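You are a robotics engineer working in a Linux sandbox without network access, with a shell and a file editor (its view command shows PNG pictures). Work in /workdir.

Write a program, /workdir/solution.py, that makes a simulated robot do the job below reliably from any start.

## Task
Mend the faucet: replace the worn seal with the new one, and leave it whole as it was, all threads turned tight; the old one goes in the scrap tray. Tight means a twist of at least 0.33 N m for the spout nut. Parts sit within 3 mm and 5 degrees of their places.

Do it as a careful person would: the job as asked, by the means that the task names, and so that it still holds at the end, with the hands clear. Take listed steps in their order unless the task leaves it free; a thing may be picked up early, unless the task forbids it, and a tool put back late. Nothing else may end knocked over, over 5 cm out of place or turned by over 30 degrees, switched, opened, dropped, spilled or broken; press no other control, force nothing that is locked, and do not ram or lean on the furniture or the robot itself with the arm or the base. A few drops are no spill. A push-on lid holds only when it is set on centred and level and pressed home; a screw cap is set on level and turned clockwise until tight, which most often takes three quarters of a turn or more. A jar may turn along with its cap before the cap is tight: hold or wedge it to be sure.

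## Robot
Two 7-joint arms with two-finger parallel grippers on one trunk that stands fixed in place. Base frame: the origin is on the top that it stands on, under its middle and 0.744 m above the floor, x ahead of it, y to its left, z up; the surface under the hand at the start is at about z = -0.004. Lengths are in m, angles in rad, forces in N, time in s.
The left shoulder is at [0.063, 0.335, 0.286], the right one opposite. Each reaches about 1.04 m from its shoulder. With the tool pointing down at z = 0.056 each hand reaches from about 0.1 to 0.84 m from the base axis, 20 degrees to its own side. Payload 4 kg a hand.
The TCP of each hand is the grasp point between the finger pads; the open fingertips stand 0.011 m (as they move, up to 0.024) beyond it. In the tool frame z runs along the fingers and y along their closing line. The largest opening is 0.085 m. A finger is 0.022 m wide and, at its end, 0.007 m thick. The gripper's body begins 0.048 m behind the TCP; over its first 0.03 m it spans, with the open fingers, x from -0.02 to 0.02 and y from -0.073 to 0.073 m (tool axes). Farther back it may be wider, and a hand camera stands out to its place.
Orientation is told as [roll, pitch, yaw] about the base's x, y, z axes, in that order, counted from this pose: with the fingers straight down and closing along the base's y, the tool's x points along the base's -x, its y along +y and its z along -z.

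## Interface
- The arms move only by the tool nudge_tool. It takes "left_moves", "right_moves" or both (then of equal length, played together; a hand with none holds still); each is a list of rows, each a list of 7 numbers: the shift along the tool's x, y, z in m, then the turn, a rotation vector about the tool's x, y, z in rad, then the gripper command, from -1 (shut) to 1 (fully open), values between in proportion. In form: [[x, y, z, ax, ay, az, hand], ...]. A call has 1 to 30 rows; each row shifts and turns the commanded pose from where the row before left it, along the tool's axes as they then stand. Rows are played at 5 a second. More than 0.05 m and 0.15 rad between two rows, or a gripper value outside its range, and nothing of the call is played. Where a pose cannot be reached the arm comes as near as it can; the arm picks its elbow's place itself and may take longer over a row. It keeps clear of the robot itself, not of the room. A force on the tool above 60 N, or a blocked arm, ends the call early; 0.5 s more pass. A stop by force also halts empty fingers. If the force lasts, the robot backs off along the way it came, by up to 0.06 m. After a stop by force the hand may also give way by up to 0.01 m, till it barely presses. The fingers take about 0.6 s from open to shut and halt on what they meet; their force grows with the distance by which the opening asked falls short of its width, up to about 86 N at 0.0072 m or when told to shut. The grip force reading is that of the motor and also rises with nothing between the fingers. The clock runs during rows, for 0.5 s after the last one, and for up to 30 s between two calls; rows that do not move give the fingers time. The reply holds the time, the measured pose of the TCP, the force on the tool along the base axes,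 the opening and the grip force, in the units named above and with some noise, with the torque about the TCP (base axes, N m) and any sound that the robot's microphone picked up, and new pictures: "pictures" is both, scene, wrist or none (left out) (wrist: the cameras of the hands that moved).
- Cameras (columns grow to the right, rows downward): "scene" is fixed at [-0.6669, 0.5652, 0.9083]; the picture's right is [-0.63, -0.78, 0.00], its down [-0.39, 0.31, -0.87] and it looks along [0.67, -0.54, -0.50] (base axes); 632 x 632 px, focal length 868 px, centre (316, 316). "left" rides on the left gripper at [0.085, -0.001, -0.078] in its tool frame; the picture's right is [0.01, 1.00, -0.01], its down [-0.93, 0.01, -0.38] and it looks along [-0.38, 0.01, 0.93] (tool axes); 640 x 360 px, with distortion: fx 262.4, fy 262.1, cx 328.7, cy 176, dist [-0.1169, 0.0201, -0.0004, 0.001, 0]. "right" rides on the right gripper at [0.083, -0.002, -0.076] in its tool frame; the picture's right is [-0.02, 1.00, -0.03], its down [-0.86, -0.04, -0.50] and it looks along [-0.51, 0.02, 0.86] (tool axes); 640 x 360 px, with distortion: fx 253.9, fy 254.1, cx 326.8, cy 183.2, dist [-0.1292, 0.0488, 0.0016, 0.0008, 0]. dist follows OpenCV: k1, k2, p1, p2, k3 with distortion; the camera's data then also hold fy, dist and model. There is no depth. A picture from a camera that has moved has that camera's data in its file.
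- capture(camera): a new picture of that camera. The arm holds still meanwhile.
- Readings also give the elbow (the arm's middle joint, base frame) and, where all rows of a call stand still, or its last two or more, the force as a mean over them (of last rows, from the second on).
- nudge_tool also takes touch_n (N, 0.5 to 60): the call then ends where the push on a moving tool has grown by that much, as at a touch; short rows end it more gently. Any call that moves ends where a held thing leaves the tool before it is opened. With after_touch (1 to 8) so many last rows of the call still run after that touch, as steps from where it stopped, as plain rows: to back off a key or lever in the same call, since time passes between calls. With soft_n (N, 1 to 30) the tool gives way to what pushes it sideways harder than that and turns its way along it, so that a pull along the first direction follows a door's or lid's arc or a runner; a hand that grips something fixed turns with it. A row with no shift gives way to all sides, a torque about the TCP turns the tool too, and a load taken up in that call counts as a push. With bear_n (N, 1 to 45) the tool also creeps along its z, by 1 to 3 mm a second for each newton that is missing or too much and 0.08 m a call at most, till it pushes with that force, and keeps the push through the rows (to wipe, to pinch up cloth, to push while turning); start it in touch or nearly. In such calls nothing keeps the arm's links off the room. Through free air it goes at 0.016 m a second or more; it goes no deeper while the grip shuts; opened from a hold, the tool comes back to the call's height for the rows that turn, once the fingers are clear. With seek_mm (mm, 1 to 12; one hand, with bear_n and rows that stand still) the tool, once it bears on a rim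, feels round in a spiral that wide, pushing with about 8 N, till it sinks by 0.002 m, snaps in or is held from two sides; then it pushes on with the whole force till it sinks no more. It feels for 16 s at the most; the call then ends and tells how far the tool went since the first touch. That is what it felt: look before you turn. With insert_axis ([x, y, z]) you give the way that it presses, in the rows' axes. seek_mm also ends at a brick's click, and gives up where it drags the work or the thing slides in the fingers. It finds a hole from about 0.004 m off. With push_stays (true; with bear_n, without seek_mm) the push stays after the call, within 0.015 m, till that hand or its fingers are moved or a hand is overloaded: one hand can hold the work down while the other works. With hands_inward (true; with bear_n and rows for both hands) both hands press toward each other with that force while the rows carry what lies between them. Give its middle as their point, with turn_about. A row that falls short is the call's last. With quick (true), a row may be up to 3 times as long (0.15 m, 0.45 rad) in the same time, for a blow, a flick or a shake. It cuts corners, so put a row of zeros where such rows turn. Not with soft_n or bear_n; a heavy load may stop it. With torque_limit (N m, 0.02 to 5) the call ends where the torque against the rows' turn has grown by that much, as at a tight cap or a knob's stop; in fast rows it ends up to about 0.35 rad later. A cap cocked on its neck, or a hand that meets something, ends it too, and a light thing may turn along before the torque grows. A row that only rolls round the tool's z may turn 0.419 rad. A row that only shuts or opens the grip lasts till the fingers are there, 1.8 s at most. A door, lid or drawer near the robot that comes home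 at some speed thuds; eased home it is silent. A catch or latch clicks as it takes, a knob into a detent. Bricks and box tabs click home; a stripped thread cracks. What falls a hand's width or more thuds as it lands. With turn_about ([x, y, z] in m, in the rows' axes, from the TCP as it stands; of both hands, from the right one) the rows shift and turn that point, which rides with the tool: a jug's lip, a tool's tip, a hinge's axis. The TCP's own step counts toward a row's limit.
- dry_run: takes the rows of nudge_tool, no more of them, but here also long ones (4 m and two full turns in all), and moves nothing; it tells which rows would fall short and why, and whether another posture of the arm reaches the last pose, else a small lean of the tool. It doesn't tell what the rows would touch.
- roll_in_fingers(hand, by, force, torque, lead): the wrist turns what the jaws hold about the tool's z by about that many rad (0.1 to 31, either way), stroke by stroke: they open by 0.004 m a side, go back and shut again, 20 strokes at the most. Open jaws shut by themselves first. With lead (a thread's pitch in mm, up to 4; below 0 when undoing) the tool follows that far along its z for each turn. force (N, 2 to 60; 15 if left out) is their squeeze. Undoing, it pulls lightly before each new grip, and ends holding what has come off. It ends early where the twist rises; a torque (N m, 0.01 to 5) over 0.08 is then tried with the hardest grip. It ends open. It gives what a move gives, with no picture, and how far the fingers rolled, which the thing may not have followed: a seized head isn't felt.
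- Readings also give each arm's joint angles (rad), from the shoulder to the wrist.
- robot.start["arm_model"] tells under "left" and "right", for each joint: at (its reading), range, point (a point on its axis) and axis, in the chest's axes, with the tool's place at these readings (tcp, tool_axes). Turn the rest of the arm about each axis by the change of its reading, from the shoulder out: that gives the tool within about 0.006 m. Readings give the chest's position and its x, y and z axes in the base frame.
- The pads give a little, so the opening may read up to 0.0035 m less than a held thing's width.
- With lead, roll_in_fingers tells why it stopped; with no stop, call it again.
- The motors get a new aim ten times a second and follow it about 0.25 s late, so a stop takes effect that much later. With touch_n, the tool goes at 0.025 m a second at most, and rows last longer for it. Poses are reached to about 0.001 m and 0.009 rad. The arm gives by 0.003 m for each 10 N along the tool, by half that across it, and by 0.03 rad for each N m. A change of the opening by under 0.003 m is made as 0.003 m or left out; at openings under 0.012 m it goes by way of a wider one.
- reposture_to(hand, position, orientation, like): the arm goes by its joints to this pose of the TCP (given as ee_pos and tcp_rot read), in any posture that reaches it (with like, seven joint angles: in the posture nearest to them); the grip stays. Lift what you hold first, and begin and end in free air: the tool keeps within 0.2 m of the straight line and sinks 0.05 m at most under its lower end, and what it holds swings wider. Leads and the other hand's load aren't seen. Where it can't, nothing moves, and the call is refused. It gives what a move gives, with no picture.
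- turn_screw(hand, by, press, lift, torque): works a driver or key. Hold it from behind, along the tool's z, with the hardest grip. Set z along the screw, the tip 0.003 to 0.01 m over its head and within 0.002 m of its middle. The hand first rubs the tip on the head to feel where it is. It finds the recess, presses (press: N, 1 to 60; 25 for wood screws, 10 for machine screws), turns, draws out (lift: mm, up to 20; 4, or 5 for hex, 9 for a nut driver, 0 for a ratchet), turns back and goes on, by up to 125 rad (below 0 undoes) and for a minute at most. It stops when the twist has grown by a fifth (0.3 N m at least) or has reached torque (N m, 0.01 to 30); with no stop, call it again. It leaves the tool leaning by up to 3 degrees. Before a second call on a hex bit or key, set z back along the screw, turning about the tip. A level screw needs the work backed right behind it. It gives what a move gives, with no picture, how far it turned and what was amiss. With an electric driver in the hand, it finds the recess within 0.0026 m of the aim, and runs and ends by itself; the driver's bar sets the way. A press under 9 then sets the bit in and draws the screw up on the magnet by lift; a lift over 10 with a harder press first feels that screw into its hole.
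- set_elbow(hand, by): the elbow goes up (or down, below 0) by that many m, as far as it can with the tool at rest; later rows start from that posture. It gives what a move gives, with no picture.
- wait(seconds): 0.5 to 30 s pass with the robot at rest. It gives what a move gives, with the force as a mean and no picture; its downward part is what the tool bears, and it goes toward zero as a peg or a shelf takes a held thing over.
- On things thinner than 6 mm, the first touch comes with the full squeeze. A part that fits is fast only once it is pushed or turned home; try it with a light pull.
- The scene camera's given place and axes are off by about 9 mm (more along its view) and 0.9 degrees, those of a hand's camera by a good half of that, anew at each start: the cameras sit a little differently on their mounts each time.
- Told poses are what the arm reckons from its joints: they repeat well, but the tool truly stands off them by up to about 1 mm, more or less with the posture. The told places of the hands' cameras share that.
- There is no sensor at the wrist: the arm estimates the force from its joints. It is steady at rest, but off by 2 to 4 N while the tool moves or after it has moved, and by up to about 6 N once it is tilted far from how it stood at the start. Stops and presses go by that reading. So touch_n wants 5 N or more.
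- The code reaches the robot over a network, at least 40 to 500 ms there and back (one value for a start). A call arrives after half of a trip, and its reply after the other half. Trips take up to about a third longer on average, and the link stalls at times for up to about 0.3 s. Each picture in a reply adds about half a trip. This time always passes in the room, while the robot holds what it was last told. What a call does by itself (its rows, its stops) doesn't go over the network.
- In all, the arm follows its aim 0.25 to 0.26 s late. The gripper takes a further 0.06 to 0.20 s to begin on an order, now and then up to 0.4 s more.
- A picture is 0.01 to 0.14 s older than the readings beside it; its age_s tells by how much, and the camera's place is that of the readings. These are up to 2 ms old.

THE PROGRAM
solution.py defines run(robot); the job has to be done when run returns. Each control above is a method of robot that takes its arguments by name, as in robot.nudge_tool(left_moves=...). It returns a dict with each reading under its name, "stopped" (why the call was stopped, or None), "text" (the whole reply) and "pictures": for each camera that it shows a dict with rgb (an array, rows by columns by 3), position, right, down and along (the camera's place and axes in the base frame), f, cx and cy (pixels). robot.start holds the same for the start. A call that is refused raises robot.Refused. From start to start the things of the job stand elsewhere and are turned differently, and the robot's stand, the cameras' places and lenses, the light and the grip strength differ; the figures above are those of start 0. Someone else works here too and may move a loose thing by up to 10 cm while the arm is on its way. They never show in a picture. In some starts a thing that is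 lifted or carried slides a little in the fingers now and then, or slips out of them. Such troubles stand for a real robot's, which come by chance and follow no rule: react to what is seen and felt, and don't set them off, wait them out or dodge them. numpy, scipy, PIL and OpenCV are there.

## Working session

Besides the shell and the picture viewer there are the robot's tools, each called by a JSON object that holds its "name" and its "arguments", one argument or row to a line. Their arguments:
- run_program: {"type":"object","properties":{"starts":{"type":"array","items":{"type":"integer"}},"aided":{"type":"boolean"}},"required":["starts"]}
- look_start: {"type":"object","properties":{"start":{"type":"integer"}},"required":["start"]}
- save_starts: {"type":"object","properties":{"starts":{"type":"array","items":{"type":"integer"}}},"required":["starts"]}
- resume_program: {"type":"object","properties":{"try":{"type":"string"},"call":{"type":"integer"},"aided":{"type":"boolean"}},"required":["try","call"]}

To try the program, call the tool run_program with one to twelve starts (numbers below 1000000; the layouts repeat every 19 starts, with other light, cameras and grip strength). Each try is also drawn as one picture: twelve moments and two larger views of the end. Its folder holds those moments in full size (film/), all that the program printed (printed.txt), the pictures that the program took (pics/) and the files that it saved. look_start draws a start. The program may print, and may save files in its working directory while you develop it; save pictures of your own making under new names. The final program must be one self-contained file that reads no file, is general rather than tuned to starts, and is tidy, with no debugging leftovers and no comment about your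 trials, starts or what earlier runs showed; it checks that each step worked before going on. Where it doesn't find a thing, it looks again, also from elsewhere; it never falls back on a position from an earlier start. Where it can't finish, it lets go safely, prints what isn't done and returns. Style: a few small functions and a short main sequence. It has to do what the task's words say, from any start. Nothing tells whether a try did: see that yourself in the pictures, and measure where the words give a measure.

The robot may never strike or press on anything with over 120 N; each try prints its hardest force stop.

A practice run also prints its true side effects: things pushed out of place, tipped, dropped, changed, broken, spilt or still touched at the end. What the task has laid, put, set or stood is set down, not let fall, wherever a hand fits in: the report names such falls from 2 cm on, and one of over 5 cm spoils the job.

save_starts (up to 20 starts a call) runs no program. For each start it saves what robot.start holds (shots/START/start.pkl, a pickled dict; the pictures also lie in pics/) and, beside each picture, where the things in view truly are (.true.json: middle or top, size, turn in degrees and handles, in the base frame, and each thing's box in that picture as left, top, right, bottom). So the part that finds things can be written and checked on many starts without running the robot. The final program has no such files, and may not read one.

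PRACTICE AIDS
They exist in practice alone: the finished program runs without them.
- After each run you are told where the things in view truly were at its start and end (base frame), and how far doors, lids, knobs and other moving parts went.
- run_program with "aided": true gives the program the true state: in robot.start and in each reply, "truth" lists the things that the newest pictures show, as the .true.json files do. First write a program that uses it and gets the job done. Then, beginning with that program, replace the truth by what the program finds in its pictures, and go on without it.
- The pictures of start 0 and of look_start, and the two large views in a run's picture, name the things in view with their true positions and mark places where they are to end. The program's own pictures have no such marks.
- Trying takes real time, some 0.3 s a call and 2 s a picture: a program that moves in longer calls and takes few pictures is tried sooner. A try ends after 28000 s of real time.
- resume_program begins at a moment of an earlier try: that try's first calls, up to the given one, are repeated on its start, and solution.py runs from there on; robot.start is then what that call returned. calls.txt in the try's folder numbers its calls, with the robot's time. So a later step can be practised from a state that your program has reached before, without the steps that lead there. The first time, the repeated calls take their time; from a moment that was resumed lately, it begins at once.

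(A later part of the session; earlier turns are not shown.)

{"name": "run_program", "arguments": {
  "starts": [115,118,126,129],
  "aided": true
}}

```text
start 115: the program ran to its end; ended at 561 s after 220 calls; force stops 0; side effects: none; picture: runs/027_start115/film.png
truly, at the start (base frame, m): new seal middle [0.441, 0.056, 0.001], turned -137.0 degrees; spout middle [0.374, 0.148, 0.102], turned 33.0 degrees; slip ring middle [0.316, 0.11, 0.124], turned -131.0 degrees; spout nut middle [0.315, 0.11, 0.136], turned -57.0 degrees; trim dome middle [0.315, 0.11, 0.151], turned -132.0 degrees; faucet lever middle [0.339, 0.088, 0.181], turned -132.0 degrees; worn seal middle [0.315, 0.11, 0.062], turned -132.0 degrees; scrap tray top [0.241, -0.111, 0.0], turned -146.0 degrees; leaflet middle [0.49, -0.11, 0.135], turned -131.0 degrees; scrap tray middle [0.241, -0.111, 0.009], turned -146.0 degrees
truly, at the end (base frame, m): new seal middle [0.441, 0.056, 0.001], turned -137.0 degrees; spout middle [0.374, 0.148, 0.102], turned 33.0 degrees; slip ring middle [0.316, 0.11, 0.124], turned -131.0 degrees; spout nut middle [0.315, 0.11, 0.136], turned -57.0 degrees; trim dome middle [0.315, 0.11, 0.151], turned -125.0 degrees; faucet lever middle [0.136, 0.157, 0.006], turned -80.0 degrees; worn seal middle [0.315, 0.11, 0.062], turned -132.0 degrees; scrap tray top [0.241, -0.111, 0.0], turned -146.0 degrees
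[72] astray new seal: the new seal is not in the fingers
[94] astray new seal: the new seal is not in the fingers
[116] astray new seal: the new seal is not in the fingers
[138] astray new seal: the new seal is not in the fingers
[160] astray new seal: the new seal is not in the fingers
[182] astray new seal: the new seal is not in the fingers
[204] astray new seal: the new seal is not in the fingers
The faucet is not mended: the new seal has gone astray. Parts that are off it: new seal, faucet lever.
t=560.9 lever 277/52d dome 0 nut 0 ring 0 spout 0/0d seal 150

start 118: the program ran to its end; ended at 1493 s after 582 calls; force stops 0; side effects: none; picture: runs/027_start118/film.png
truly, at the start (base frame, m): new seal middle [0.005, -0.085, -0.003], turned 62.0 degrees; spout middle [0.294, -0.101, 0.097], turned 66.0 degrees; slip ring middle [0.266, -0.163, 0.117], turned -99.0 degrees; spout nut middle [0.266, -0.163, 0.128], turned -99.0 degrees; trim dome middle [0.266, -0.163, 0.144], turned -99.0 degrees; faucet lever middle [0.297, -0.168, 0.174], turned -99.0 degrees; worn seal middle [0.266, -0.163, 0.057], turned -99.0 degrees; scrap tray top [0.264, -0.306, -0.004], turned 88.0 degrees; book winter cooking middle [0.403, -0.643, 0.092], turned -59.0 degrees; leaflet middle [0.521, -0.244, 0.118], turned -105.0 degrees; tall mug middle [0.155, -0.584, 0.062], turned 96.0 degrees; jar of oregano middle [0.579, 0.088, 0.04], turned 76.0 degrees; scrap tray middle [0.264, -0.306, 0.004], turned 88.0 degrees
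truly, at the end (base frame, m): new seal middle [0.265, -0.163, 0.057], turned -142.0 degrees; spout middle [0.293, -0.1, 0.096], turned 67.0 degrees; slip ring middle [0.266, -0.164, 0.118], turned -98.0 degrees; spout nut middle [0.151, 0.225, -0.002], turned -88.0 degrees; trim dome middle [0.1, 0.119, 0.0], turned 100.0 degrees; faucet lever middle [0.417, 0.104, 0.002], turned 20.0 degrees; worn seal middle [0.265, -0.306, 0.0], turned 128.0 degrees; scrap tray top [0.264, -0.306, -0.004], turned 88.0 degrees; book winter cooking middle [0.403, -0.643, 0.092], turned -59.0 degrees
[269] astray spout nut: the spout nut is not in the fingers
[281] astray spout nut: the spout nut is out of reach
[293] astray spout nut: the spout nut is out of reach
[310] astray spout nut: the spout nut was not found
[322] astray spout nut: the spout nut is out of reach
[342] astray spout nut: the spout nut was not found
[354] astray spout nut: the spout nut is out of reach
[370] astray spout nut: the spout nut was not found
[381] astray spout nut: the spout nut is out of reach
[402] astray spout nut: the spout nut was not found
[420] astray spout nut: the spout nut was not found
[431] astray spout nut: the spout nut is out of reach
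[444] astray spout nut: the spout nut is out of reach
[463] astray spout nut: the spout nut was not found
[483] astray spout nut: the spout nut was not found
[495] astray spout nut: the spout nut is out of reach
[513] astray spout nut: the spout nut was not found
[531] astray spout nut: the spout nut was not found
[549] astray spout nut: the spout nut was not found
[566] astray spout nut: the spout nut was not found
The faucet is not mended: the spout nut has gone astray. Parts that are off it: faucet lever, trim dome, spout nut, worn seal.
t=1493.2 lever 343/-61d dome 358 nut 425 ring 1 spout 2/1d seal 1

start 126: the program ran to its end; ended at 180 s after 74 calls; force stops 0; side effects: none; picture: runs/027_start126/film.png
truly, at the start (base frame, m): new seal middle [0.232, -0.209, -0.003], turned -138.0 degrees; spout middle [0.282, 0.29, 0.098], turned 89.0 degrees; slip ring middle [0.28, 0.221, 0.118], turned -76.0 degrees; spout nut middle [0.28, 0.221, 0.128], turned -76.0 degrees; trim dome middle [0.28, 0.221, 0.145], turned -76.0 degrees; faucet lever middle [0.31, 0.228, 0.175], turned -76.0 degrees; worn seal middle [0.28, 0.221, 0.057], turned -76.0 degrees; scrap tray top [0.418, 0.056, -0.004], turned -85.0 degrees; leaflet middle [0.613, 0.068, 0.133], turned -74.0 degrees; scrap tray middle [0.418, 0.056, 0.005], turned -85.0 degrees
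truly, at the end (base frame, m): new seal middle [0.232, -0.209, -0.003], turned -138.0 degrees; spout middle [0.282, 0.29, 0.098], turned 89.0 degrees; slip ring middle [0.28, 0.221, 0.118], turned -76.0 degrees; spout nut middle [0.28, 0.221, 0.128], turned -76.0 degrees; trim dome middle [0.28, 0.221, 0.145], turned -77.0 degrees; faucet lever middle [0.134, 0.133, 0.002], turned -116.0 degrees; worn seal middle [0.28, 0.221, 0.057], turned -76.0 degrees; scrap tray top [0.418, 0.056, -0.004], turned -85.0 degrees; box of fig bars middle [0.38, 0.495, 0.087], turned 51.0 degrees
The faucet is not mended: stopped in row 5 (right hand): the arm was blocked; the commanded pose is now the measured one. Parts that are off it: new seal, faucet lever.
t=179.8 lever 264/-40d dome 0 nut 0 ring 0 spout 0/0d seal 437

start 129: the program ran to its end; ended at 1163 s after 433 calls; force stops 0; side effects: none; picture: runs/027_start129/film.png
truly, at the start (base frame, m): new seal middle [0.185, -0.253, 0.002], turned 132.0 degrees; spout middle [0.325, -0.075, 0.11], turned 75.0 degrees; slip ring middle [0.307, -0.147, 0.131], turned -90.0 degrees; spout nut middle [0.307, -0.147, 0.143], turned -90.0 degrees; trim dome middle [0.307, -0.147, 0.161], turned -90.0 degrees; faucet lever middle [0.34, -0.147, 0.192], turned -90.0 degrees; worn seal middle [0.307, -0.147, 0.066], turned -90.0 degrees; scrap tray top [0.375, -0.365, 0.001], turned -82.0 degrees; can of peach halves middle [0.353, -0.576, 0.052], turned -53.0 degrees; leaflet middle [0.579, -0.256, 0.12], turned -92.0 degrees; scrap tray middle [0.375, -0.365, 0.009], turned -82.0 degrees
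truly, at the end (base frame, m): new seal middle [0.306, -0.147, 0.066], turned -67.0 degrees; spout middle [0.325, -0.076, 0.11], turned 75.0 degrees; slip ring middle [0.306, -0.148, 0.131], turned -81.0 degrees; spout nut middle [0.307, -0.147, 0.143], turned 143.0 degrees; trim dome middle [0.307, -0.147, 0.161], turned 140.0 degrees; faucet lever middle [0.34, -0.146, 0.192], turned -89.0 degrees; worn seal middle [0.373, -0.368, 0.006], turned -173.0 degrees; scrap tray top [0.375, -0.365, 0.001], turned -82.0 degrees; can of peach halves middle [0.353, -0.576, 0.052], turned -53.0 degrees
[153] astray spout nut: the spout nut is not in the fingers
t=1162.3 lever 1/1d dome 0 nut 0 ring 1 spout 1/0d seal 1
```

```bash
cd /workdir && ls && wc -l src/*.py && cat src/p0_base.py src/p1_hand.py
```

```text
__pycache__
dev
old
pics
runs
shots
solution.py
src
start0
v
  100 src/p0_base.py
  133 src/p1_hand.py
   46 src/p2_view.py
   96 src/p3_find.py
   66 src/p4_room.py
   50 src/p5_parts.py
  610 src/p6_job.py
 1101 total
"""Mend the faucet: strip it, swap the worn seal for the new one and build it up again."""
from collections import namedtuple
from contextlib import suppress
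from functools import partial

import cv2
import numpy as np
from scipy import ndimage, optimize, signal
from scipy.spatial.distance import cdist
from scipy.spatial.transform import Rotation

UP = np.array([0.0, 0.0, 1.0])
DOWN = np.diag([-1.0, 1.0, -1.0])
DEG = np.pi / 180
BENCH = np.array([0.35, -0.1, 0.0])
DOT_Z, TIPPED_DOT_Z = 0.1985, 0.0281
RED = 0.5
CELL = 0.01
HIGH = 0.37
OVER_STEM = 0.2
LEAD = 0.0015 / (2 * np.pi)
YAWS = np.arange(0, 360, 10) * DEG
UPPER_ARM, FOREARM, WRIST = 0.42, 0.314, 0.31
JOINTS_FROM = np.array([-2.6, -0.15, -3, 0.35, -2.8, 0.15, -2.85])
JOINTS_TO = np.array([2.6, 2.1, 3, 2.45, 2.8, 2.0, 2.85])
HAND_BALLS = np.array([[0, 0.055, -0.05, 0.022], [0, -0.055, -0.05, 0.022], [0, 0.035, -0.08, 0.035], [0, -0.035, -0.08, 0.035],
                       [0, 0.045, -0.01, 0.015], [0, -0.045, -0.01, 0.015], [-0.04, 0, -0.08, 0.025], [0.08, 0, -0.085, 0.03],
                       *([0, 0, -z, 0.05] for z in (0.14, 0.2, 0.26, 0.31))])

# seat: the height of the part's underside on the faucet; force: the grip that it needs, 0 for rubber;
# hold: the middle of its underside in the tool's axes; rims: the radii of the edges of its top; blues: the range of its blue tint;
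# pitch: the hand's pitch with the part level; lean: how the part tips when it lies on the bench.
Part = namedtuple('Part', 'name seat height width force hold rims blues pitch lean', defaults=(0.0, 0.0))
LEVER = Part('faucet lever', 0.175, 0.0235, 0.0317, 90, (0, 0, 0.0265), (0.004, 0.0122), None, lean=27 * DEG)
DOME = Part('trim dome', 0.154, 0.018, 0.0495, 90, (0, 0, 0.024), (0.0133, 0.0168), (-0.3, 0.3))
NUT = Part('spout nut', 0.139, 0.014, 0.048, 42, (0, 0, 0.0247), (0.0182, 0.0241), (-3, -0.3))
RING = Part('slip ring', 0.13, 0.009, 0.0524, 40, (0, 0, 0.0235), (0.0187, 0.0264), (-0.3, 0.2))
SPOUT = Part('spout', 0.074, 0.056, 0.019, 200, (0.068, 0, 0.051), (0.02, 0.025), (-0.3, 0.3))
WORN_SEAL = Part('worn seal', 0.064, 0.01, 0.054, 0, (0.0098, 0, 0.0222), (0.0187, 0.0268), (-0.6, 0.2), -39 * DEG)
NEW_SEAL = WORN_SEAL._replace(name='new seal', blues=(0.12, 3))
SLAB = (0.07, 0.08, 0.055)

# Straight stretches, counted out and up from the lever's red dot: their two ends and their radius.
TUBE = (0.045, -0.0895), (0.12, -0.0585), 0.0092
HANDLE = (0.028, 0.0015), (0.078, 0.014), 0.007
TIPPED_HANDLE = (0.0256, -0.0114), (0.0759, -0.0229), 0.007


class Trouble(Exception):
    """A step that could not be done."""


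class Astray(Trouble):
    """A part is not where it should be."""


# ---------------------------------------------------------------- geometry

def heading(angle):
    return np.array([np.cos(angle), np.sin(angle), 0.0])


def bearing(v):
    return np.arctan2(v[..., 1], v[..., 0])


def wrap(angle):
    return (angle + np.pi) % (2 * np.pi) - np.pi


def at_height(p, z):
    return np.array([p[0], p[1], z])


def apart(a, b):
    """The level distance between places."""
    return np.linalg.norm((a - b)[..., :2], axis=-1)


def attitude(yaw, pitch=0.0, roll=0.0):
    """Tool axes. The hand camera faces along yaw; a negative pitch lowers it."""
    return Rotation.from_euler('xyz', [roll, pitch, yaw]).as_matrix() @ DOWN


def angles(R):
    """Yaw, pitch and roll of the tool axes R."""
    return Rotation.from_matrix(R @ DOWN).as_euler('xyz')[::-1]


def turned(R, turn):
    return R @ Rotation.from_rotvec(turn).as_matrix()


def turn_between(R, S):
    return Rotation.from_matrix(R.T @ S).as_rotvec()


def fingertip(gap):
    """How far the fingertips stand beyond the TCP at this opening."""
    return 0.011 + 0.05715 * (np.sqrt(1 - (gap / 0.1143 - 0.094) ** 2) - 0.759)


# ---------------------------------------------------------------- arms

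class Hand:
    """One arm: its readings, its commanded pose (p, R) and its moves."""

    def __init__(self, robot, name, readings):
        self.robot, self.name, self.readings = robot, name, readings
        self.side = 1 if name == 'left' else -1
        self.shoulder = np.array([0.06, 0.33 * self.side, 0.286])
        self.aside = np.array([0.36, 0.48 * self.side, 0.45]), attitude(-self.side * 90 * DEG, 10 * DEG)
        self.opening = 0.085
        self.mount = np.zeros(6)
        self.strength = self.bench = self.load = None
        self.heard = ''
        self.p, self.R = self.measured()

    def read(self, key):
        return np.array(self.readings[f'{self.name}_{key}'])

    def measured(self):
        return self.read('ee_pos'), attitude(*self.read('tcp_rot')[::-1])

    def note(self, reply):
        self.readings.update(reply)
        self.heard = reply.get('heard') or self.heard

    def look(self):
        return View(self, self.robot.capture(camera=self.name)['pictures'][self.name])

    def joints(self, p, R):
        """The joint angles that give a pose with the elbow straight up."""
        mirror = np.diag([1, -self.side, 1])
        wrist = (p - WRIST * R[:, 2] - self.shoulder) @ mirror
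        bend = np.arccos(np.clip(((wrist ** 2).sum(-1) - UPPER_ARM ** 2 - FOREARM ** 2) / (2 * UPPER_ARM * FOREARM), -1, 1))
        lean = np.arctan2(apart(wrist, 0), wrist[..., 2]) - np.arctan2(np.sin(bend), UPPER_ARM / FOREARM + np.cos(bend))
        rest = mirror @ R.T @ mirror @ Rotation.from_euler('yz', np.transpose([lean + bend, bearing(wrist)])).as_matrix()
        return np.transpose([bearing(wrist), lean, 0 * lean, bend, -bearing(rest[..., 2, :]), np.arccos(rest[..., 2, 2]), bearing(rest[..., 2])])

    def ease(self, p, R):
        """How far a pose keeps the joints from their ends and the wrist from the other arm, in rad; below 0 it is out of reach."""
        q = self.joints(p, R)
        from_other_arm = apart(p - WRIST * R[:, 2], self.shoulder * [1, -1, 1])
        return np.minimum(np.minimum(q - JOINTS_FROM, JOINTS_TO - q).min(-1), 5 * (from_other_arm - 0.16))

    def route(self, p, R, height):
        """Poses up to a height, round the arm's base and down to a pose; the hand winds the way that its last joint can go."""
        def coordinates(p, R):
            wrist = p - WRIST * R[:, 2] - self.shoulder
            return np.array([np.hypot(*wrist[:2]), bearing(wrist), p[2], *angles(R)])

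        def pose(u):
            R = attitude(*u[3:])
            return at_height(self.shoulder + u[0] * heading(u[1]) + WRIST * R[:, 2], u[2]), R

        a, b = coordinates(self.p, self.R), coordinates(p, R)
        b[3] = a[3] + wrap(b[3] - a[3])
        twists = np.unwrap([self.read('joint angles')[6]] + [self.joints(*pose(u))[6] for u in np.linspace(a, b, 9)])
        b[3] += self.side * (twists[-1] - wrap(twists[-1]))
        corners = [a, *(np.array([min(u[0], 0.59), u[1], max(u[2], height), u[3], 0, 0]) for u in (a, b) if height), b]
        poses = []
        for a, b in zip(corners, corners[1:]):
            length = 8 * np.linalg.norm(np.diff([pose(u)[0] for u in np.linspace(a, b, 9)], axis=0), axis=1).max()
            count = 1 + int(max(length / 0.04, np.abs(b[3:] - a[3:]).sum() / 0.145))
            poses += [pose(u) for u in np.linspace(a, b, count + 1)[1:]] + [pose(b)]
        return poses

    def straight(self, p, step):
        count = 1 + int(np.linalg.norm(p - self.p) / step)
        return [(q, self.R) for q in np.linspace(self.p, p, count + 1)[1:]]

    def play(self, poses, **options):
        """Goes through closely spaced poses; gives the reason if the robot stopped early."""
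        for first in range(0, len(poses), 30):
            rows = []
            for p, R in poses[first:first + 30]:
                row = np.round([*(self.R.T @ (p - self.p)), *turn_between(self.R, R), self.opening / 0.0425 - 1], 4)
                self.p, self.R = self.p + self.R @ row[:3], turned(self.R, row[3:6])
                rows.append(row.tolist())
            self.note(self.robot.nudge_tool(**{self.name + '_moves': rows}, **options))
            stop = self.readings['stopped'] or next((key for key in self.readings if 'out of reach' in key), None)
            if stop:
                p, R = self.measured()
                self.p, self.R = (at_height(self.p, p[2]), self.R) if "row's line" in stop else (p, R)
                return stop
        return None

    def fly(self, poses, **options):
        """A move through free air, after which the measured pose corrects the commanded one."""
        if stop := self.play(poses, **options):
            raise (Astray if 'left the tool' in stop else Trouble)(stop)
        p, R = self.measured()
        self.p, self.R = self.p + 0.3 * (p - self.p), turned(self.R, 0.1 * turn_between(self.R, R))

    def travel(self, p, R, height=HIGH, warily=False):
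        poses = self.route(p, R, height)
        free = max(k for k, (q, _) in enumerate(poses, 1) if q[2] > 0.3 or not warily)
        self.fly(poses[:free])
        if poses[free:]:
            self.fly(poses[free:], touch_n=12)

    def line(self, p, step=0.015, **options):
        self.fly(self.straight(p, step), **options)

    def sink(self, z, force=7, step=0.003, slack=0.025):
        """Goes down towards a height until the push has grown by that force; gives how far over it the hand came to rest."""
        for _ in range(3):
            stop = self.play(self.straight(at_height(self.p, z), step), touch_n=force)
            short = self.measured()[0][2] - z
            if short < slack:
                break
        if not stop and short > 0.0015:
            self.play([(self.p + short * UP, self.R)])
        return short

    def helix(self, angle, p):
        """Poses that turn clockwise about the fingers on the way to a place."""
        shares = np.linspace(0, 1, 2 + int(abs(angle) / 0.4))[1:]
        return [(self.p + share * (p - self.p), turned(self.R, share * angle * UP)) for share in shares]

    def jaws(self, opening):
        self.opening = float(np.clip(opening, 0, 0.085))
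        if self.play([(self.p, self.R)] * 3):
            self.play([(self.p, self.R)] * 3)
        return self.read('finger_gap')

    def unwind(self):
        """Takes the arm aside by its joints, into the posture that all routes start from."""
        p, R = self.aside
        self.note(self.robot.reposture_to(hand=self.name, position=p.tolist(), orientation=angles(R)[::-1].tolist(), like=self.joints(p, R).tolist()))
        self.p, self.R = self.measured()
```

```bash
cd /workdir && cat src/p6_job.py | head -420
```

```text
# ---------------------------------------------------------------- getting to know the site

class Site:
    """What is known of the bench and the faucet, and which hand does what."""

    def __init__(self, robot):
        readings = dict(robot.start)
        self.hand, self.helper = self.hands = [Hand(robot, name, readings) for name in ('right', 'left')]
        self.views = [View(hand, robot.start['pictures'][hand.name]) for hand in self.hands]
        self.places = {}  # of the parts that lie about: place and yaw by name
        self.yaws = {}  # of the hand for each part on the faucet
        self.tried = []  # places where a missing part has been looked for
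        self.strokes = 0  # through which the nut stayed on its thread
        self.room = self.foot = self.facing = self.scale = None

    def on_axis(self, height):
        return self.foot + self.scale * height * UP

    def in_slab(self, points):
        return (np.abs((points - self.foot) @ attitude(self.facing)) < SLAB).all(-1)

    def note_place(self, part, place, yaw=0.0):
        self.places[part.name] = place, yaw
        self.room.posts[part.name] = [place, place + (0.05 if part.lean else 0) * heading(yaw)], 0.03

    def margin(self, hand, p, R, ignoring=()):
        """How far a hand keeps from things and from its joints' ends at one or many places."""
        ease = np.minimum(hand.ease(p, R), hand.ease(p + 0.14 * UP, R))
        gap = (self.room.gaps(p[..., None, :] + HAND_BALLS[:, :3] @ R.T, ignoring) - HAND_BALLS[:, 3]).min(-1)
        return np.minimum(gap, np.where(ease > 0, 0.15 * ease, ease - 1)) + 0.005 * ease

    def roomiest(self, hand, poses, ignoring=()):
        return max(poses, key=lambda pose: self.margin(hand, *pose, ignoring))

    def access(self, hand, part, places):
        """The margin of the best grasp of a part at one or many places."""
        return np.max([self.margin(hand, *grasp(part, places, yaw, part.lean), [part.name]) for yaw in YAWS], axis=0)

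    def free_spot(self, radius, *uses):
        """A bare place on the bench, near the faucet, where each of some hands can hold its part."""
        bare = self.room.bare > radius
        spots = self.room.cells[bare, 0] + self.foot[2] * UP
        if not len(spots):
            raise Trouble('no bare place was found on the bench')
        margins = [self.room.bare[bare] - radius, self.room.gaps(spots) - radius, *(self.access(*use, spots) for use in uses)]
        return spots[(np.min(margins, axis=0).clip(max=0.035) - 0.04 * apart(spots, self.foot)).argmax()]

    def make_way(self, hand):
        """Sends the other hand aside."""
        for other in self.hands:
            if other is not hand and apart(other.p, other.aside[0]) > 0.01:
                other.travel(*other.aside)


def grasp(part, place, yaw, lean=0.0):
    """The hand's pose when it holds a part that rests at a place, level or tipped."""
    R = attitude(yaw, part.pitch + lean)
    return place + np.sin(lean) * part.width / 2 * UP - R @ part.hold, R


def descend(site, hand, poses, height, ignoring=()):
    """Comes down to a height over the roomiest of some poses, feeling the way where room is short; gives that pose's place."""
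    p, R = site.roomiest(hand, poses, ignoring)
    hand.travel(p + height * UP, R, warily=site.margin(hand, p + height * UP, R, ignoring) < 0.012)
    return p


def survey(site):
    """Pictures of the bench from both hands, and a try of how hard they grip."""
    for hand in site.hands:
        hand.jaws(0)
        hand.strength = np.clip(hand.read('finger_force'), 35, 90)
        hand.jaws(0.02)
        hand.unwind()
        site.views.append(hand.look())
    for hand in site.hands:
        for x, y, z in (0.55, 0.22, 0.42), (0.24, 0.12, 0.45):
            hand.travel(np.array([x, y * hand.side, z]), attitude(-hand.side * 90 * DEG), None)
            site.views.append(hand.look())
        hand.travel(*hand.aside, None)
        hand.bench = bench_colour([view for view in site.views if view.hand is hand])


def circle(site, hand, dot):
    """Close pictures of the faucet's top from all round."""
    site.make_way(hand)
    stances = [(0, (0.05, -0.07, 0.09)), (25, (0, 0.05, 0.14)), (-25, (0.03, 0, 0.1)),
               (0, (0.03, 0.08, 0.08)), (25, (0, 0, 0.09)), (0, (0.01, 0, 0.06))]
    views = []
    for k, turn in enumerate(np.linspace(-130, 130, 6) * DEG):
        for pitch, offset in stances[k:] + stances[:k]:
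            R = attitude(bearing(hand.shoulder - dot) - hand.side * turn, pitch * DEG)
            if hand.ease(dot - R @ offset, R) > 0.05:
                hand.travel(dot - R @ offset, R, None if views else HIGH)
                views.append(hand.look())
                break
    return views


def find_faucet(site):
    """Finds the red dot on the faucet's axis and the ways that lever and spout point; the hand on the spout's side helps."""
    for dot in dot_candidates(site.views):
        dot, _ = calibrate(site.views, dot, 0.03)
        close = circle(site, site.helper, dot) + circle(site, site.hand, dot)
        site.views += close
        dot, agreeing = calibrate(site.views, dot, 0.02)
        if sum(view in agreeing for view in close) > len(close) / 2:
            site.facing, spout = rod_bearing(site.views, dot, HANDLE), rod_bearing(site.views, dot, TUBE)
            site.yaws = {LEVER: site.facing, SPOUT: spout}
            site.helper, site.hand = sorted(site.hands, key=lambda hand: abs(wrap(bearing(hand.shoulder - dot) - spout)))
            return dot
    raise Trouble('the faucet was not found')


def map_bench(site, dot):
    """Maps what stands on the bench."""
    room = site.room = Room(site.views)
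    foot = site.foot = at_height(dot, 0)
    lever, spout = heading(site.facing), heading(site.yaws[SPOUT])
    for out in 0, 0.04 * lever, 0.06 * spout, 0.12 * spout:
        room.clear_above(foot + out + 0.045 * UP, 0.075)
    room.mark(site.in_slab(room.cells), True)
    room.posts['arms'] = [at_height(hand.shoulder, 0.6) for hand in site.hands], 0.07
    room.posts['column'] = [foot + 0.17 * UP], 0.035
    room.posts[SPOUT.name] = [foot + out * spout + 0.12 * UP for out in (0.06, 0.11, 0.15)], 0.035
    room.posts[LEVER.name] = [foot + 0.06 * lever + 0.19 * UP], 0.03
    seal = at_height(next(blue_rings(site.views)), 0)
    room.clear_above(seal - CELL * UP, 0.04)
    site.note_place(NEW_SEAL, seal)


def feel_bench(site, dot):
    """Feels the bench's height, which with the dot's height tells the faucet's size."""
    hand = site.hand
    site.make_way(hand)
    spot = site.free_spot(0.04, (hand, RING))
    descend(site, hand, [grasp(RING, spot, yaw) for yaw in YAWS], 0.035)
    site.foot[2] = hand.sink(0, step=0.002, slack=0.04) - fingertip(hand.read('finger_gap'))
    site.scale = (dot[2] - site.foot[2]) / DOT_Z
    site.places[NEW_SEAL.name][0][2] = site.foot[2]
    if abs(site.foot[2]) > 0.02:
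        raise Trouble('the bench was not felt where it was seen')


# ---------------------------------------------------------------- looking for parts

def likeness(site, view, part, grid, step):
    """How much each point of a grid on the bench looks like the place under a part's top."""
    if part is LEVER:
        return 3 * dot_likeness(view, grid + site.scale * TIPPED_DOT_Z * UP, step).clip(0)
    return ring_likeness(view, grid + site.scale * part.height * UP, step, site.scale * np.array(part.rims), part.blues)


def note_sighting(site, views, part, spot):
    yaw = rod_bearing(views, spot + site.scale * TIPPED_DOT_Z * UP, TIPPED_HANDLE) if part is LEVER else 0.0
    site.note_place(part, spot - site.scale * part.height * np.sin(part.lean) * heading(yaw), yaw)


def spot_of(site, part):
    """The place on the bench under the middle of a part's top."""
    place, yaw = site.places[part.name]
    return place + site.scale * part.height * np.sin(part.lean) * heading(yaw)


def sight(site, hand, part):
    """Takes a close look at where a part should lie; tells whether it is there, and notes its exact place."""
    view, spot = hand.look(), spot_of(site, part)
    grid = level_grid(spot, 0.05, 0.0005)
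    score = likeness(site, view, part, grid, 0.0005) * (apart(grid, spot) < 0.02)
    best = peak(blur(score, 2))
    if seen := score[best] > 0.43 and apart(grid[best], spot) < 0.016:
        note_sighting(site, [view], part, grid[best])
    return seen


def look_round(hand, place):
    """Pictures of the bench round a place, from high up and from all sides."""
    p = at_height(hand.shoulder + np.clip(apart(place, hand.shoulder), 0.35, 0.5) * heading(bearing(place - hand.shoulder)), HIGH)
    p[0] = max(p[0], 0.2)
    views = []
    for turn in np.linspace(-135, 135, 4) * DEG:
        hand.travel(p, attitude(bearing(hand.shoulder - p) + turn))
        views.append(hand.look())
    return views


def search(site, hand, part):
    """Notes the likeliest place of a missing part, on the bench or on the faucet's slab, that has not been tried."""
    if part is SPOUT:
        raise Trouble('the spout was lost')
    views = look_round(hand, site.places.get(part.name, [site.foot])[0])
    grid = level_grid(at_height(BENCH, site.foot[2]), 0.66, 0.0015)
    grid[site.in_slab(grid), 2] += site.scale * SLAB[2]
    votes = sum(cv2.dilate(likeness(site, view, part, grid, 0.0015).clip(0, 1), disc(2)) ** 2 for view in views)
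    for other in [site.foot, *site.tried, *(place for name, (place, _) in site.places.items() if name != part.name)]:
        votes[apart(grid, other) < 0.012] = 0
    note_sighting(site, views, part, grid[peak(blur(votes, 1))])


# ---------------------------------------------------------------- taking parts

def straddle(site, hand, part, p, spare=0.02):
    """Lowers the open fingers round a part."""
    hand.jaws(site.scale * part.width + spare)
    hand.line(at_height(p, min(hand.p[2], p[2] + 0.03)))
    hand.sink(p[2], 10, 0.004, 0.003)


def check_hold(site, hand, part):
    if hand.read('finger_force') < 1.5 or part.force and abs(hand.read('finger_gap') - site.scale * part.width) > 0.004:
        raise Astray(f'the {part.name} is not in the fingers')


def grip(site, hand, part):
    hand.jaws(site.scale * part.width - (0.0085 * part.force / hand.strength or 0.01))
    check_hold(site, hand, part)
    hand.load = part


def cradle(hand, gap, detour):
    """Sets the fingers to a gap at which a seal is held, yet slides on the column; they need a run-up for each try."""
    for _ in range(5):
        if abs(hand.jaws(gap) - gap) < 0.00055:
            return
        hand.jaws(gap + detour)
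    hand.jaws(gap)


def tamp(site, hand, seal, p):
    """Pushes a seal down onto its seat with the fingertips, which also tells that it is there."""
    hand.jaws(0.83 * site.scale * seal.width)
    short = hand.sink(p[2] - 0.003, 7, 0.005, 0.018)
    hand.line(hand.p + 0.005 * UP)
    if not 0.005 < short < 0.018:
        raise Astray(f'the {seal.name} is not on its seat')


def over_faucet(site, hand, part):
    """Brings the hand over the faucet's stem; gives its place when the part is on its seat."""
    if part not in site.yaws:
        poses = [grasp(part, site.on_axis(part.seat), yaw) for yaw in YAWS]
        site.yaws[part] = angles(site.roomiest(hand, poses, ['column', SPOUT.name, NEW_SEAL.name])[1])[0]
    hand.travel(*grasp(part, site.on_axis(OVER_STEM + 0.035), site.yaws[part]))
    return grasp(part, site.on_axis(part.seat), site.yaws[part])[0]


def lift_off(site, hand, part):
    """Draws a held part up over the stem. The robot may take a light hold for a loss, so the check comes at the top."""
    start, top = hand.p, grasp(part, site.on_axis(OVER_STEM + 0.005), 0)[0][2]
    for z, step in (start[2] + 0.024, 0.004), (top, 0.007), (top, 0.007):
        with suppress(Astray):
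            hand.line(at_height(start, z), step)
    grip(site, hand, part)


def pull_off(site, hand, part):
    """Takes a pushed-on or loose part off the faucet."""
    p = over_faucet(site, hand, part)
    if part.force:
        straddle(site, hand, part, p, 0.05 if part is SPOUT else 0.018)
        grip(site, hand, part)
    else:
        tamp(site, hand, part, p)
        straddle(site, hand, part, p, 0.01)
        pinched = hand.jaws(0.89 * site.scale * part.width)
        hand.jaws(pinched + 0.007)
        cradle(hand, pinched + 0.00075, 0.007)
        hand.load = part
    lift_off(site, hand, part)


def hover(site, hand, part):
    """Brings the open hand over a part that lies about."""
    place, yaw = site.places[part.name]
    descend(site, hand, [grasp(part, place, yaw, part.lean) for yaw in ([yaw] if part.lean else YAWS)], 0.06, [part.name])


def pick_up(site, hand, part):
    """Picks a part up after a close look, from a second side if the first does not show it."""
    hand.jaws(0.085)
    site.tried.append(spot := spot_of(site, part))
    if site.access(hand, part, spot) < -0.05:
        raise Astray(f'the {part.name} is out of reach')
    hover(site, hand, part)
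    if not sight(site, hand, part):
        descend(site, hand, [(spot + 0.13 * UP, attitude(angles(hand.R)[0] + turn)) for turn in YAWS[9:28]], 0)
        if not sight(site, hand, part):
            raise Astray(f'the {part.name} was not found')
        hover(site, hand, part)
    site.tried.clear()
    place, yaw = site.places[part.name]
    p, R = grasp(part, place, yaw if part.lean else angles(hand.R)[0], part.lean)
    hand.travel(p + 0.04 * UP, R, None)
    straddle(site, hand, part, p)
    grip(site, hand, part)
    hand.line(hand.p + 0.04 * UP)


def lay_out(site, hand, part):
    """Moves a part into the open, with either hand and a more upright hold, unless this hand can get at it."""
    place, _ = site.places[part.name]
    holds = [part._replace(pitch=share * part.pitch, hold=(share * part.hold[0], 0, 0.0232)) for share in (0.5, 0, -0.5)]
    uses = [(arm, hold) for arm in site.hands if not arm.load for hold in (holds if part in (WORN_SEAL, NEW_SEAL) else [part])]
    arm, hold = max(uses, key=lambda use: site.access(*use, place))
    if site.access(hand, part, place) < min(0.004, site.access(arm, hold, place)):
        move(site, arm, hold, partial(lay_aside, later=[(hand, part)]))
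        site.make_way(hand)


def keep_room(site, hand, part):
    """Keeps other parts from being laid where the hand will be when it picks this one up."""
    p, R = site.roomiest(hand, [grasp(part, spot_of(site, part), yaw) for yaw in YAWS], [part.name])
    for *centre, radius in HAND_BALLS[HAND_BALLS[:, 2] > -0.1]:
        site.room.reserve(p + R @ centre, radius)


def take(site, hand, part):
    if part.name in site.places:
        lay_out(site, hand, part)
        pick_up(site, hand, part)
    elif part is NUT:
        unscrew(site, hand)
    else:
        pull_off(site, hand, part)
    site.places.pop(part.name, None)
    site.room.posts.pop(part.name, None)


# ---------------------------------------------------------------- putting parts

def let_go(site, hand, part, rise, spare=0.012):
    hand.jaws(site.scale * part.width + spare)
    hand.load = None
    hand.line(hand.p + rise * UP)


def lay_aside(site, hand, part, later=()):
    """Sets a held part down on a bare place of the bench; it is let go only once the bench bears it."""
    for _ in range(3):
        spot = site.free_spot(0.07 if part.lean else 0.04, (hand, part), *later)
        p = descend(site, hand, [grasp(part, spot, yaw, part.lean) for yaw in YAWS], 0.035)
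        short = hand.sink(p[2] - 0.007)
        check_hold(site, hand, part)
        if 0.002 < short < 0.021:
            let_go(site, hand, part, 0.06)
            return site.note_place(part, spot, angles(hand.R)[0])
        site.room.reserve(spot, 0.04)
    raise Trouble(f'no place was found for the {part.name}')


def hold_aside(site, hand, part):
    hand.travel(*hand.aside)
    check_hold(site, hand, part)


def scrap(site, hand, seal):
    """Lays the worn seal in the tray, with the fingers opening along its length."""
    tray, floor = find_tray(site.views), site.foot
    for _ in range(4):
        if tray:
            floor = at_height(tray[0], site.foot[2] + 0.003)
            site.room.clear_above(floor + 0.02 * UP, 0.055)
            yaws = tray[1] + YAWS[np.abs(np.sin(YAWS)) > 0.75]
            p = descend(site, hand, [grasp(seal, floor + 0.02 * UP, yaw, lean * DEG) for yaw in yaws for lean in (14, 24)], 0.07)
            if (tray := find_tray([hand.look()])) and apart(tray[0], floor) < 0.015:
                break
        tray = find_tray(look_round(hand, floor))
    else:
        raise Trouble('the scrap tray was not found')
    hand.line(p + at_height(tray[0] - floor, 0.02))
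    short = hand.sink(p[2] - 0.024, slack=0.018)
    check_hold(site, hand, seal)
    if short > 0.018:
        raise Trouble('the worn seal does not go into the scrap tray')
    let_go(site, hand, seal, 0.06, 0.005)
    site.note_place(seal, at_height(tray[0], floor[2]))
    if np.mean(tint(hand.look().sample(level_grid(floor, 0.03, 0.002)))[..., 0] < RED) < 0.1:
        raise Astray('the worn seal is not in the scrap tray')


def slip_on(site, hand, seal):
    """Slides the new seal down the column."""
    site.yaws[seal] = site.yaws[WORN_SEAL]
    p = over_faucet(site, hand, seal)
    hand.line(p + site.scale * 0.112 * UP)
    cradle(hand, 0.933 * site.scale * seal.width, -0.006)
    hand.sink(p[2], 7, 0.004, 0.003)
    let_go(site, hand, seal, 0.018)
    tamp(site, hand, seal, p)


def lower_onto(site, hand, part, proud=0.0):
    """Lowers a held part down the faucet's axis until it rests that much over its seat; feels for the way where it catches."""
    p = over_faucet(site, hand, part)
    hand.line(p + site.scale * (OVER_STEM - part.seat) * UP)
    for allowed in 0.004, 0.009, 0.012, 0.012:
        if hand.sink(p[2] + proud - 0.005, slack=1) < allowed + 0.005:
            return check_hold(site, hand, part)
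        check_hold(site, hand, part)
        hand.play([(hand.p, hand.R)] * 3, bear_n=10, seek_mm=5)
        hand.p, hand.R = hand.measured()
    raise Trouble(f'the {part.name} does not go down')


def put_on(site, hand, part):
    lower_onto(site, hand, part)
    let_go(site, hand, part, 0.045)


def press_on(site, hand, part):
    """Sets a push fit on and presses it home with the fingertips."""
    hand.heard = ''
    put_on(site, hand, part)
    top = site.on_axis(part.seat + part.height) + fingertip(hand.jaws(sum(part.rims) - 0.007)) * UP
    hand.line(top + 0.02 * UP)
    for force in 46, 54:
        hand.sink(top[2] - 0.035, force, 0.0015, 1)
        hand.line(hand.p + 0.01 * UP)
```

```bash
cd /workdir && cat src/p6_job.py | tail -n +421
```

```text
        if 'snap' in hand.heard:
            return
    if hand.sink(top[2]) > 0.003:
        raise Astray(f'the {part.name} is not home')


def fit_lever(site, hand, lever):
    """Presses the lever on and checks that it points as it did."""
    site.yaws[lever] = site.facing
    press_on(site, hand, lever)
    dot = site.on_axis(DOT_Z)
    site.yaws[lever] = rod_bearing(circle(site, hand, dot), dot, HANDLE)
    if abs(wrap(site.yaws[lever] - site.facing)) > 2.5 * DEG:
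        raise Astray('the lever sits askew')


# ---------------------------------------------------------------- the nut

def full_stroke(site):
    """The yaws between which the hand can turn over the faucet."""
    return bearing(site.foot - site.hand.shoulder) + np.array([42, 318]) * DEG


def short_stroke(site):
    """The yaws between which the hand's camera stays away from the spout."""
    first, last = full_stroke(site)
    over = first + (site.yaws[SPOUT] + np.pi - first + 42 * DEG) % (2 * np.pi) - 42 * DEG
    return max((first, over - 65 * DEG), (over + 65 * DEG, last), key=np.diff)


def turn_nut(hand, angle):
    if stop := hand.play(hand.helix(angle, hand.p - angle * LEAD * UP)):
        raise Trouble(stop)


def new_grip(site, hand, angle, rise):
    """Lets go of the nut, which has risen that far from its seat, and takes it again with the hand turned."""
    hand.jaws(site.scale * NUT.width + 0.011)
    hand.fly(hand.helix(angle, grasp(NUT, site.on_axis(NUT.seat) + rise * UP, 0)[0]))
    grip(site, hand, NUT)


def comes_along(hand):
    """Tugs lightly at what is held."""
    start, before = hand.p, hand.measured()[0]
    hand.play(hand.straight(start + 0.005 * UP, 0.003))
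    free = hand.measured()[0][2] - before[2] > 0.003
    if not free:
        hand.play([(start, hand.R)])
    return free


def unscrew(site, hand):
    """Turns the nut off its thread and counts the strokes."""
    site.yaws[NUT], last = full_stroke(site)
    stroke = last - site.yaws[NUT]
    straddle(site, hand, NUT, over_faucet(site, hand, NUT) + site.strokes * stroke * LEAD * UP, 0.012)
    grip(site, hand, NUT)
    while site.strokes < 20:
        turn_nut(hand, -stroke)
        if comes_along(hand):
            return lift_off(site, hand, NUT)
        site.strokes += 1
        new_grip(site, hand, stroke, site.strokes * stroke * LEAD)
    raise Trouble('the spout nut does not come off')


def steady_spout(site, helper):
    """The helping hand keeps the spout pointing as it did, since the nut drags it along."""
    yaw = site.yaws[SPOUT]
    p = site.on_axis(0.146) + site.scale * 0.125 * heading(yaw)
    poses = [(p, attitude(yaw + np.pi, pitch * DEG, roll * DEG)) for pitch in (-20, -30) for roll in (0, -15, 15)]
    helper.jaws(0.06)
    helper.travel(p + 0.045 * UP, site.roomiest(helper, poses, ['column'])[1])
    straddle(site, helper, SPOUT, p, 0.04)
    helper.jaws(site.scale * SPOUT.width + 0.001)


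def tighten(site, hand):
    """Turns the nut step by step until the twist is twice what is asked, since it is only read roughly."""
    left = stroke = np.ptp(short_stroke(site))
    torque = 0
    for _ in range(150):
        angle = 0.25 if torque < 0.25 else 0.08
        if angle > left:
            new_grip(site, hand, left - stroke, 0.001)
            left = stroke
        turn_nut(hand, angle)
        left -= angle
        torque = hand.read('ft_torque')[2]
        if torque > 0.7:
            return
    raise Trouble('the spout nut does not get tight')


def screw_on(site, hand, nut):
    """Sets the nut on its thread, lets it settle, runs it down and tightens it."""
    site.yaws[nut], last = full_stroke(site)
    stroke = last - site.yaws[nut]
    lower_onto(site, hand, nut, 0.0095)
    for left in range(site.strokes + 1, 2, -1):
        new_grip(site, hand, -stroke, left * stroke * LEAD)
        hand.play([(hand.p - 0.001 * UP, hand.R)])
        turn_nut(hand, stroke)
    new_grip(site, hand, site.yaws[nut] - short_stroke(site)[1], 0.002)
    steady_spout(site, site.helper)
    tighten(site, hand)
    let_go(site, hand, nut, 0.07)
    let_go(site, site.helper, SPOUT, 0.05)
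    site.make_way(hand)


# ---------------------------------------------------------------- the job

def rise_clear(site, hand):
    """Draws a hand that is at the faucet straight up over its top."""
    if site.scale and apart(hand.p, site.foot) < 0.1 and hand.p[2] < 0.24:
        hand.line(at_height(hand.p, 0.24), 0.02)


def recover(site, hand, part, was_held):
    """Finds out where a part has got to. One lost over the stem most likely slid down the faucet, so that is tried first."""
    place = at_height(hand.p + hand.R @ part.hold, site.foot[2])
    if hand.load and apart(place, site.foot) > 0.02:
        site.note_place(part, place)
    let_go(site, hand, part, 0.01, 0.018)
    rise_clear(site, hand)
    if part.name in site.places or not was_held:
        search(site, hand, part)


def move(site, hand, part, put):
    """Takes a part from where it is and puts it somewhere; if it goes astray, it is looked for and taken again."""
    for _ in range(7):
        site.make_way(hand)
        taken = False
        try:
            if not hand.load:
                take(site, hand, part)
            taken = True
            put(site, hand, part)
            return rise_clear(site, hand)
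        except Astray:
            recover(site, hand, part, taken or hand.load)
    raise Trouble(f'the {part.name} has gone astray')


def give_up(site, hand):
    """Sets down what a hand holds, unless the faucet bears it, and takes the hand out of the way."""
    if hand.load:
        underside = hand.p + hand.R @ hand.load.hold
        if apart(underside, site.foot) > 0.02 or underside[2] > site.on_axis(OVER_STEM - 0.012)[2]:
            lay_aside(site, hand, hand.load)
    hand.jaws(hand.read('finger_gap') + 0.012)
    rise_clear(site, hand)
    hand.travel(*hand.aside)


def mend(site):
    survey(site)
    dot = find_faucet(site)
    map_bench(site, dot)
    feel_bench(site, dot)
    hand, helper = site.hand, site.helper
    keep_room(site, hand, NEW_SEAL)
    move(site, hand, LEVER, lay_aside)
    lay_out(site, hand, NEW_SEAL)
    keep_room(site, hand, NEW_SEAL)
    for part in DOME, NUT, RING:
        move(site, hand, part, lay_aside)
    move(site, helper, SPOUT, hold_aside)
    move(site, hand, WORN_SEAL, scrap)
    move(site, hand, NEW_SEAL, slip_on)
    move(site, helper, SPOUT, put_on)
    move(site, hand, RING, put_on)
    move(site, hand, NUT, screw_on)
    move(site, hand, DOME, press_on)
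    move(site, hand, LEVER, fit_lever)
    site.make_way(helper)


def run(robot):
    site = Site(robot)
    try:
        mend(site)
    except (Trouble, robot.Refused) as trouble:
        for hand in sorted(site.hands, key=lambda hand: -apart(hand.p, hand.aside[0])):
            with suppress(Trouble, robot.Refused):
                give_up(site, hand)
        print(f'The faucet is not mended: {trouble}. Parts that are off it: {", ".join(site.places) or "none"}.')
```

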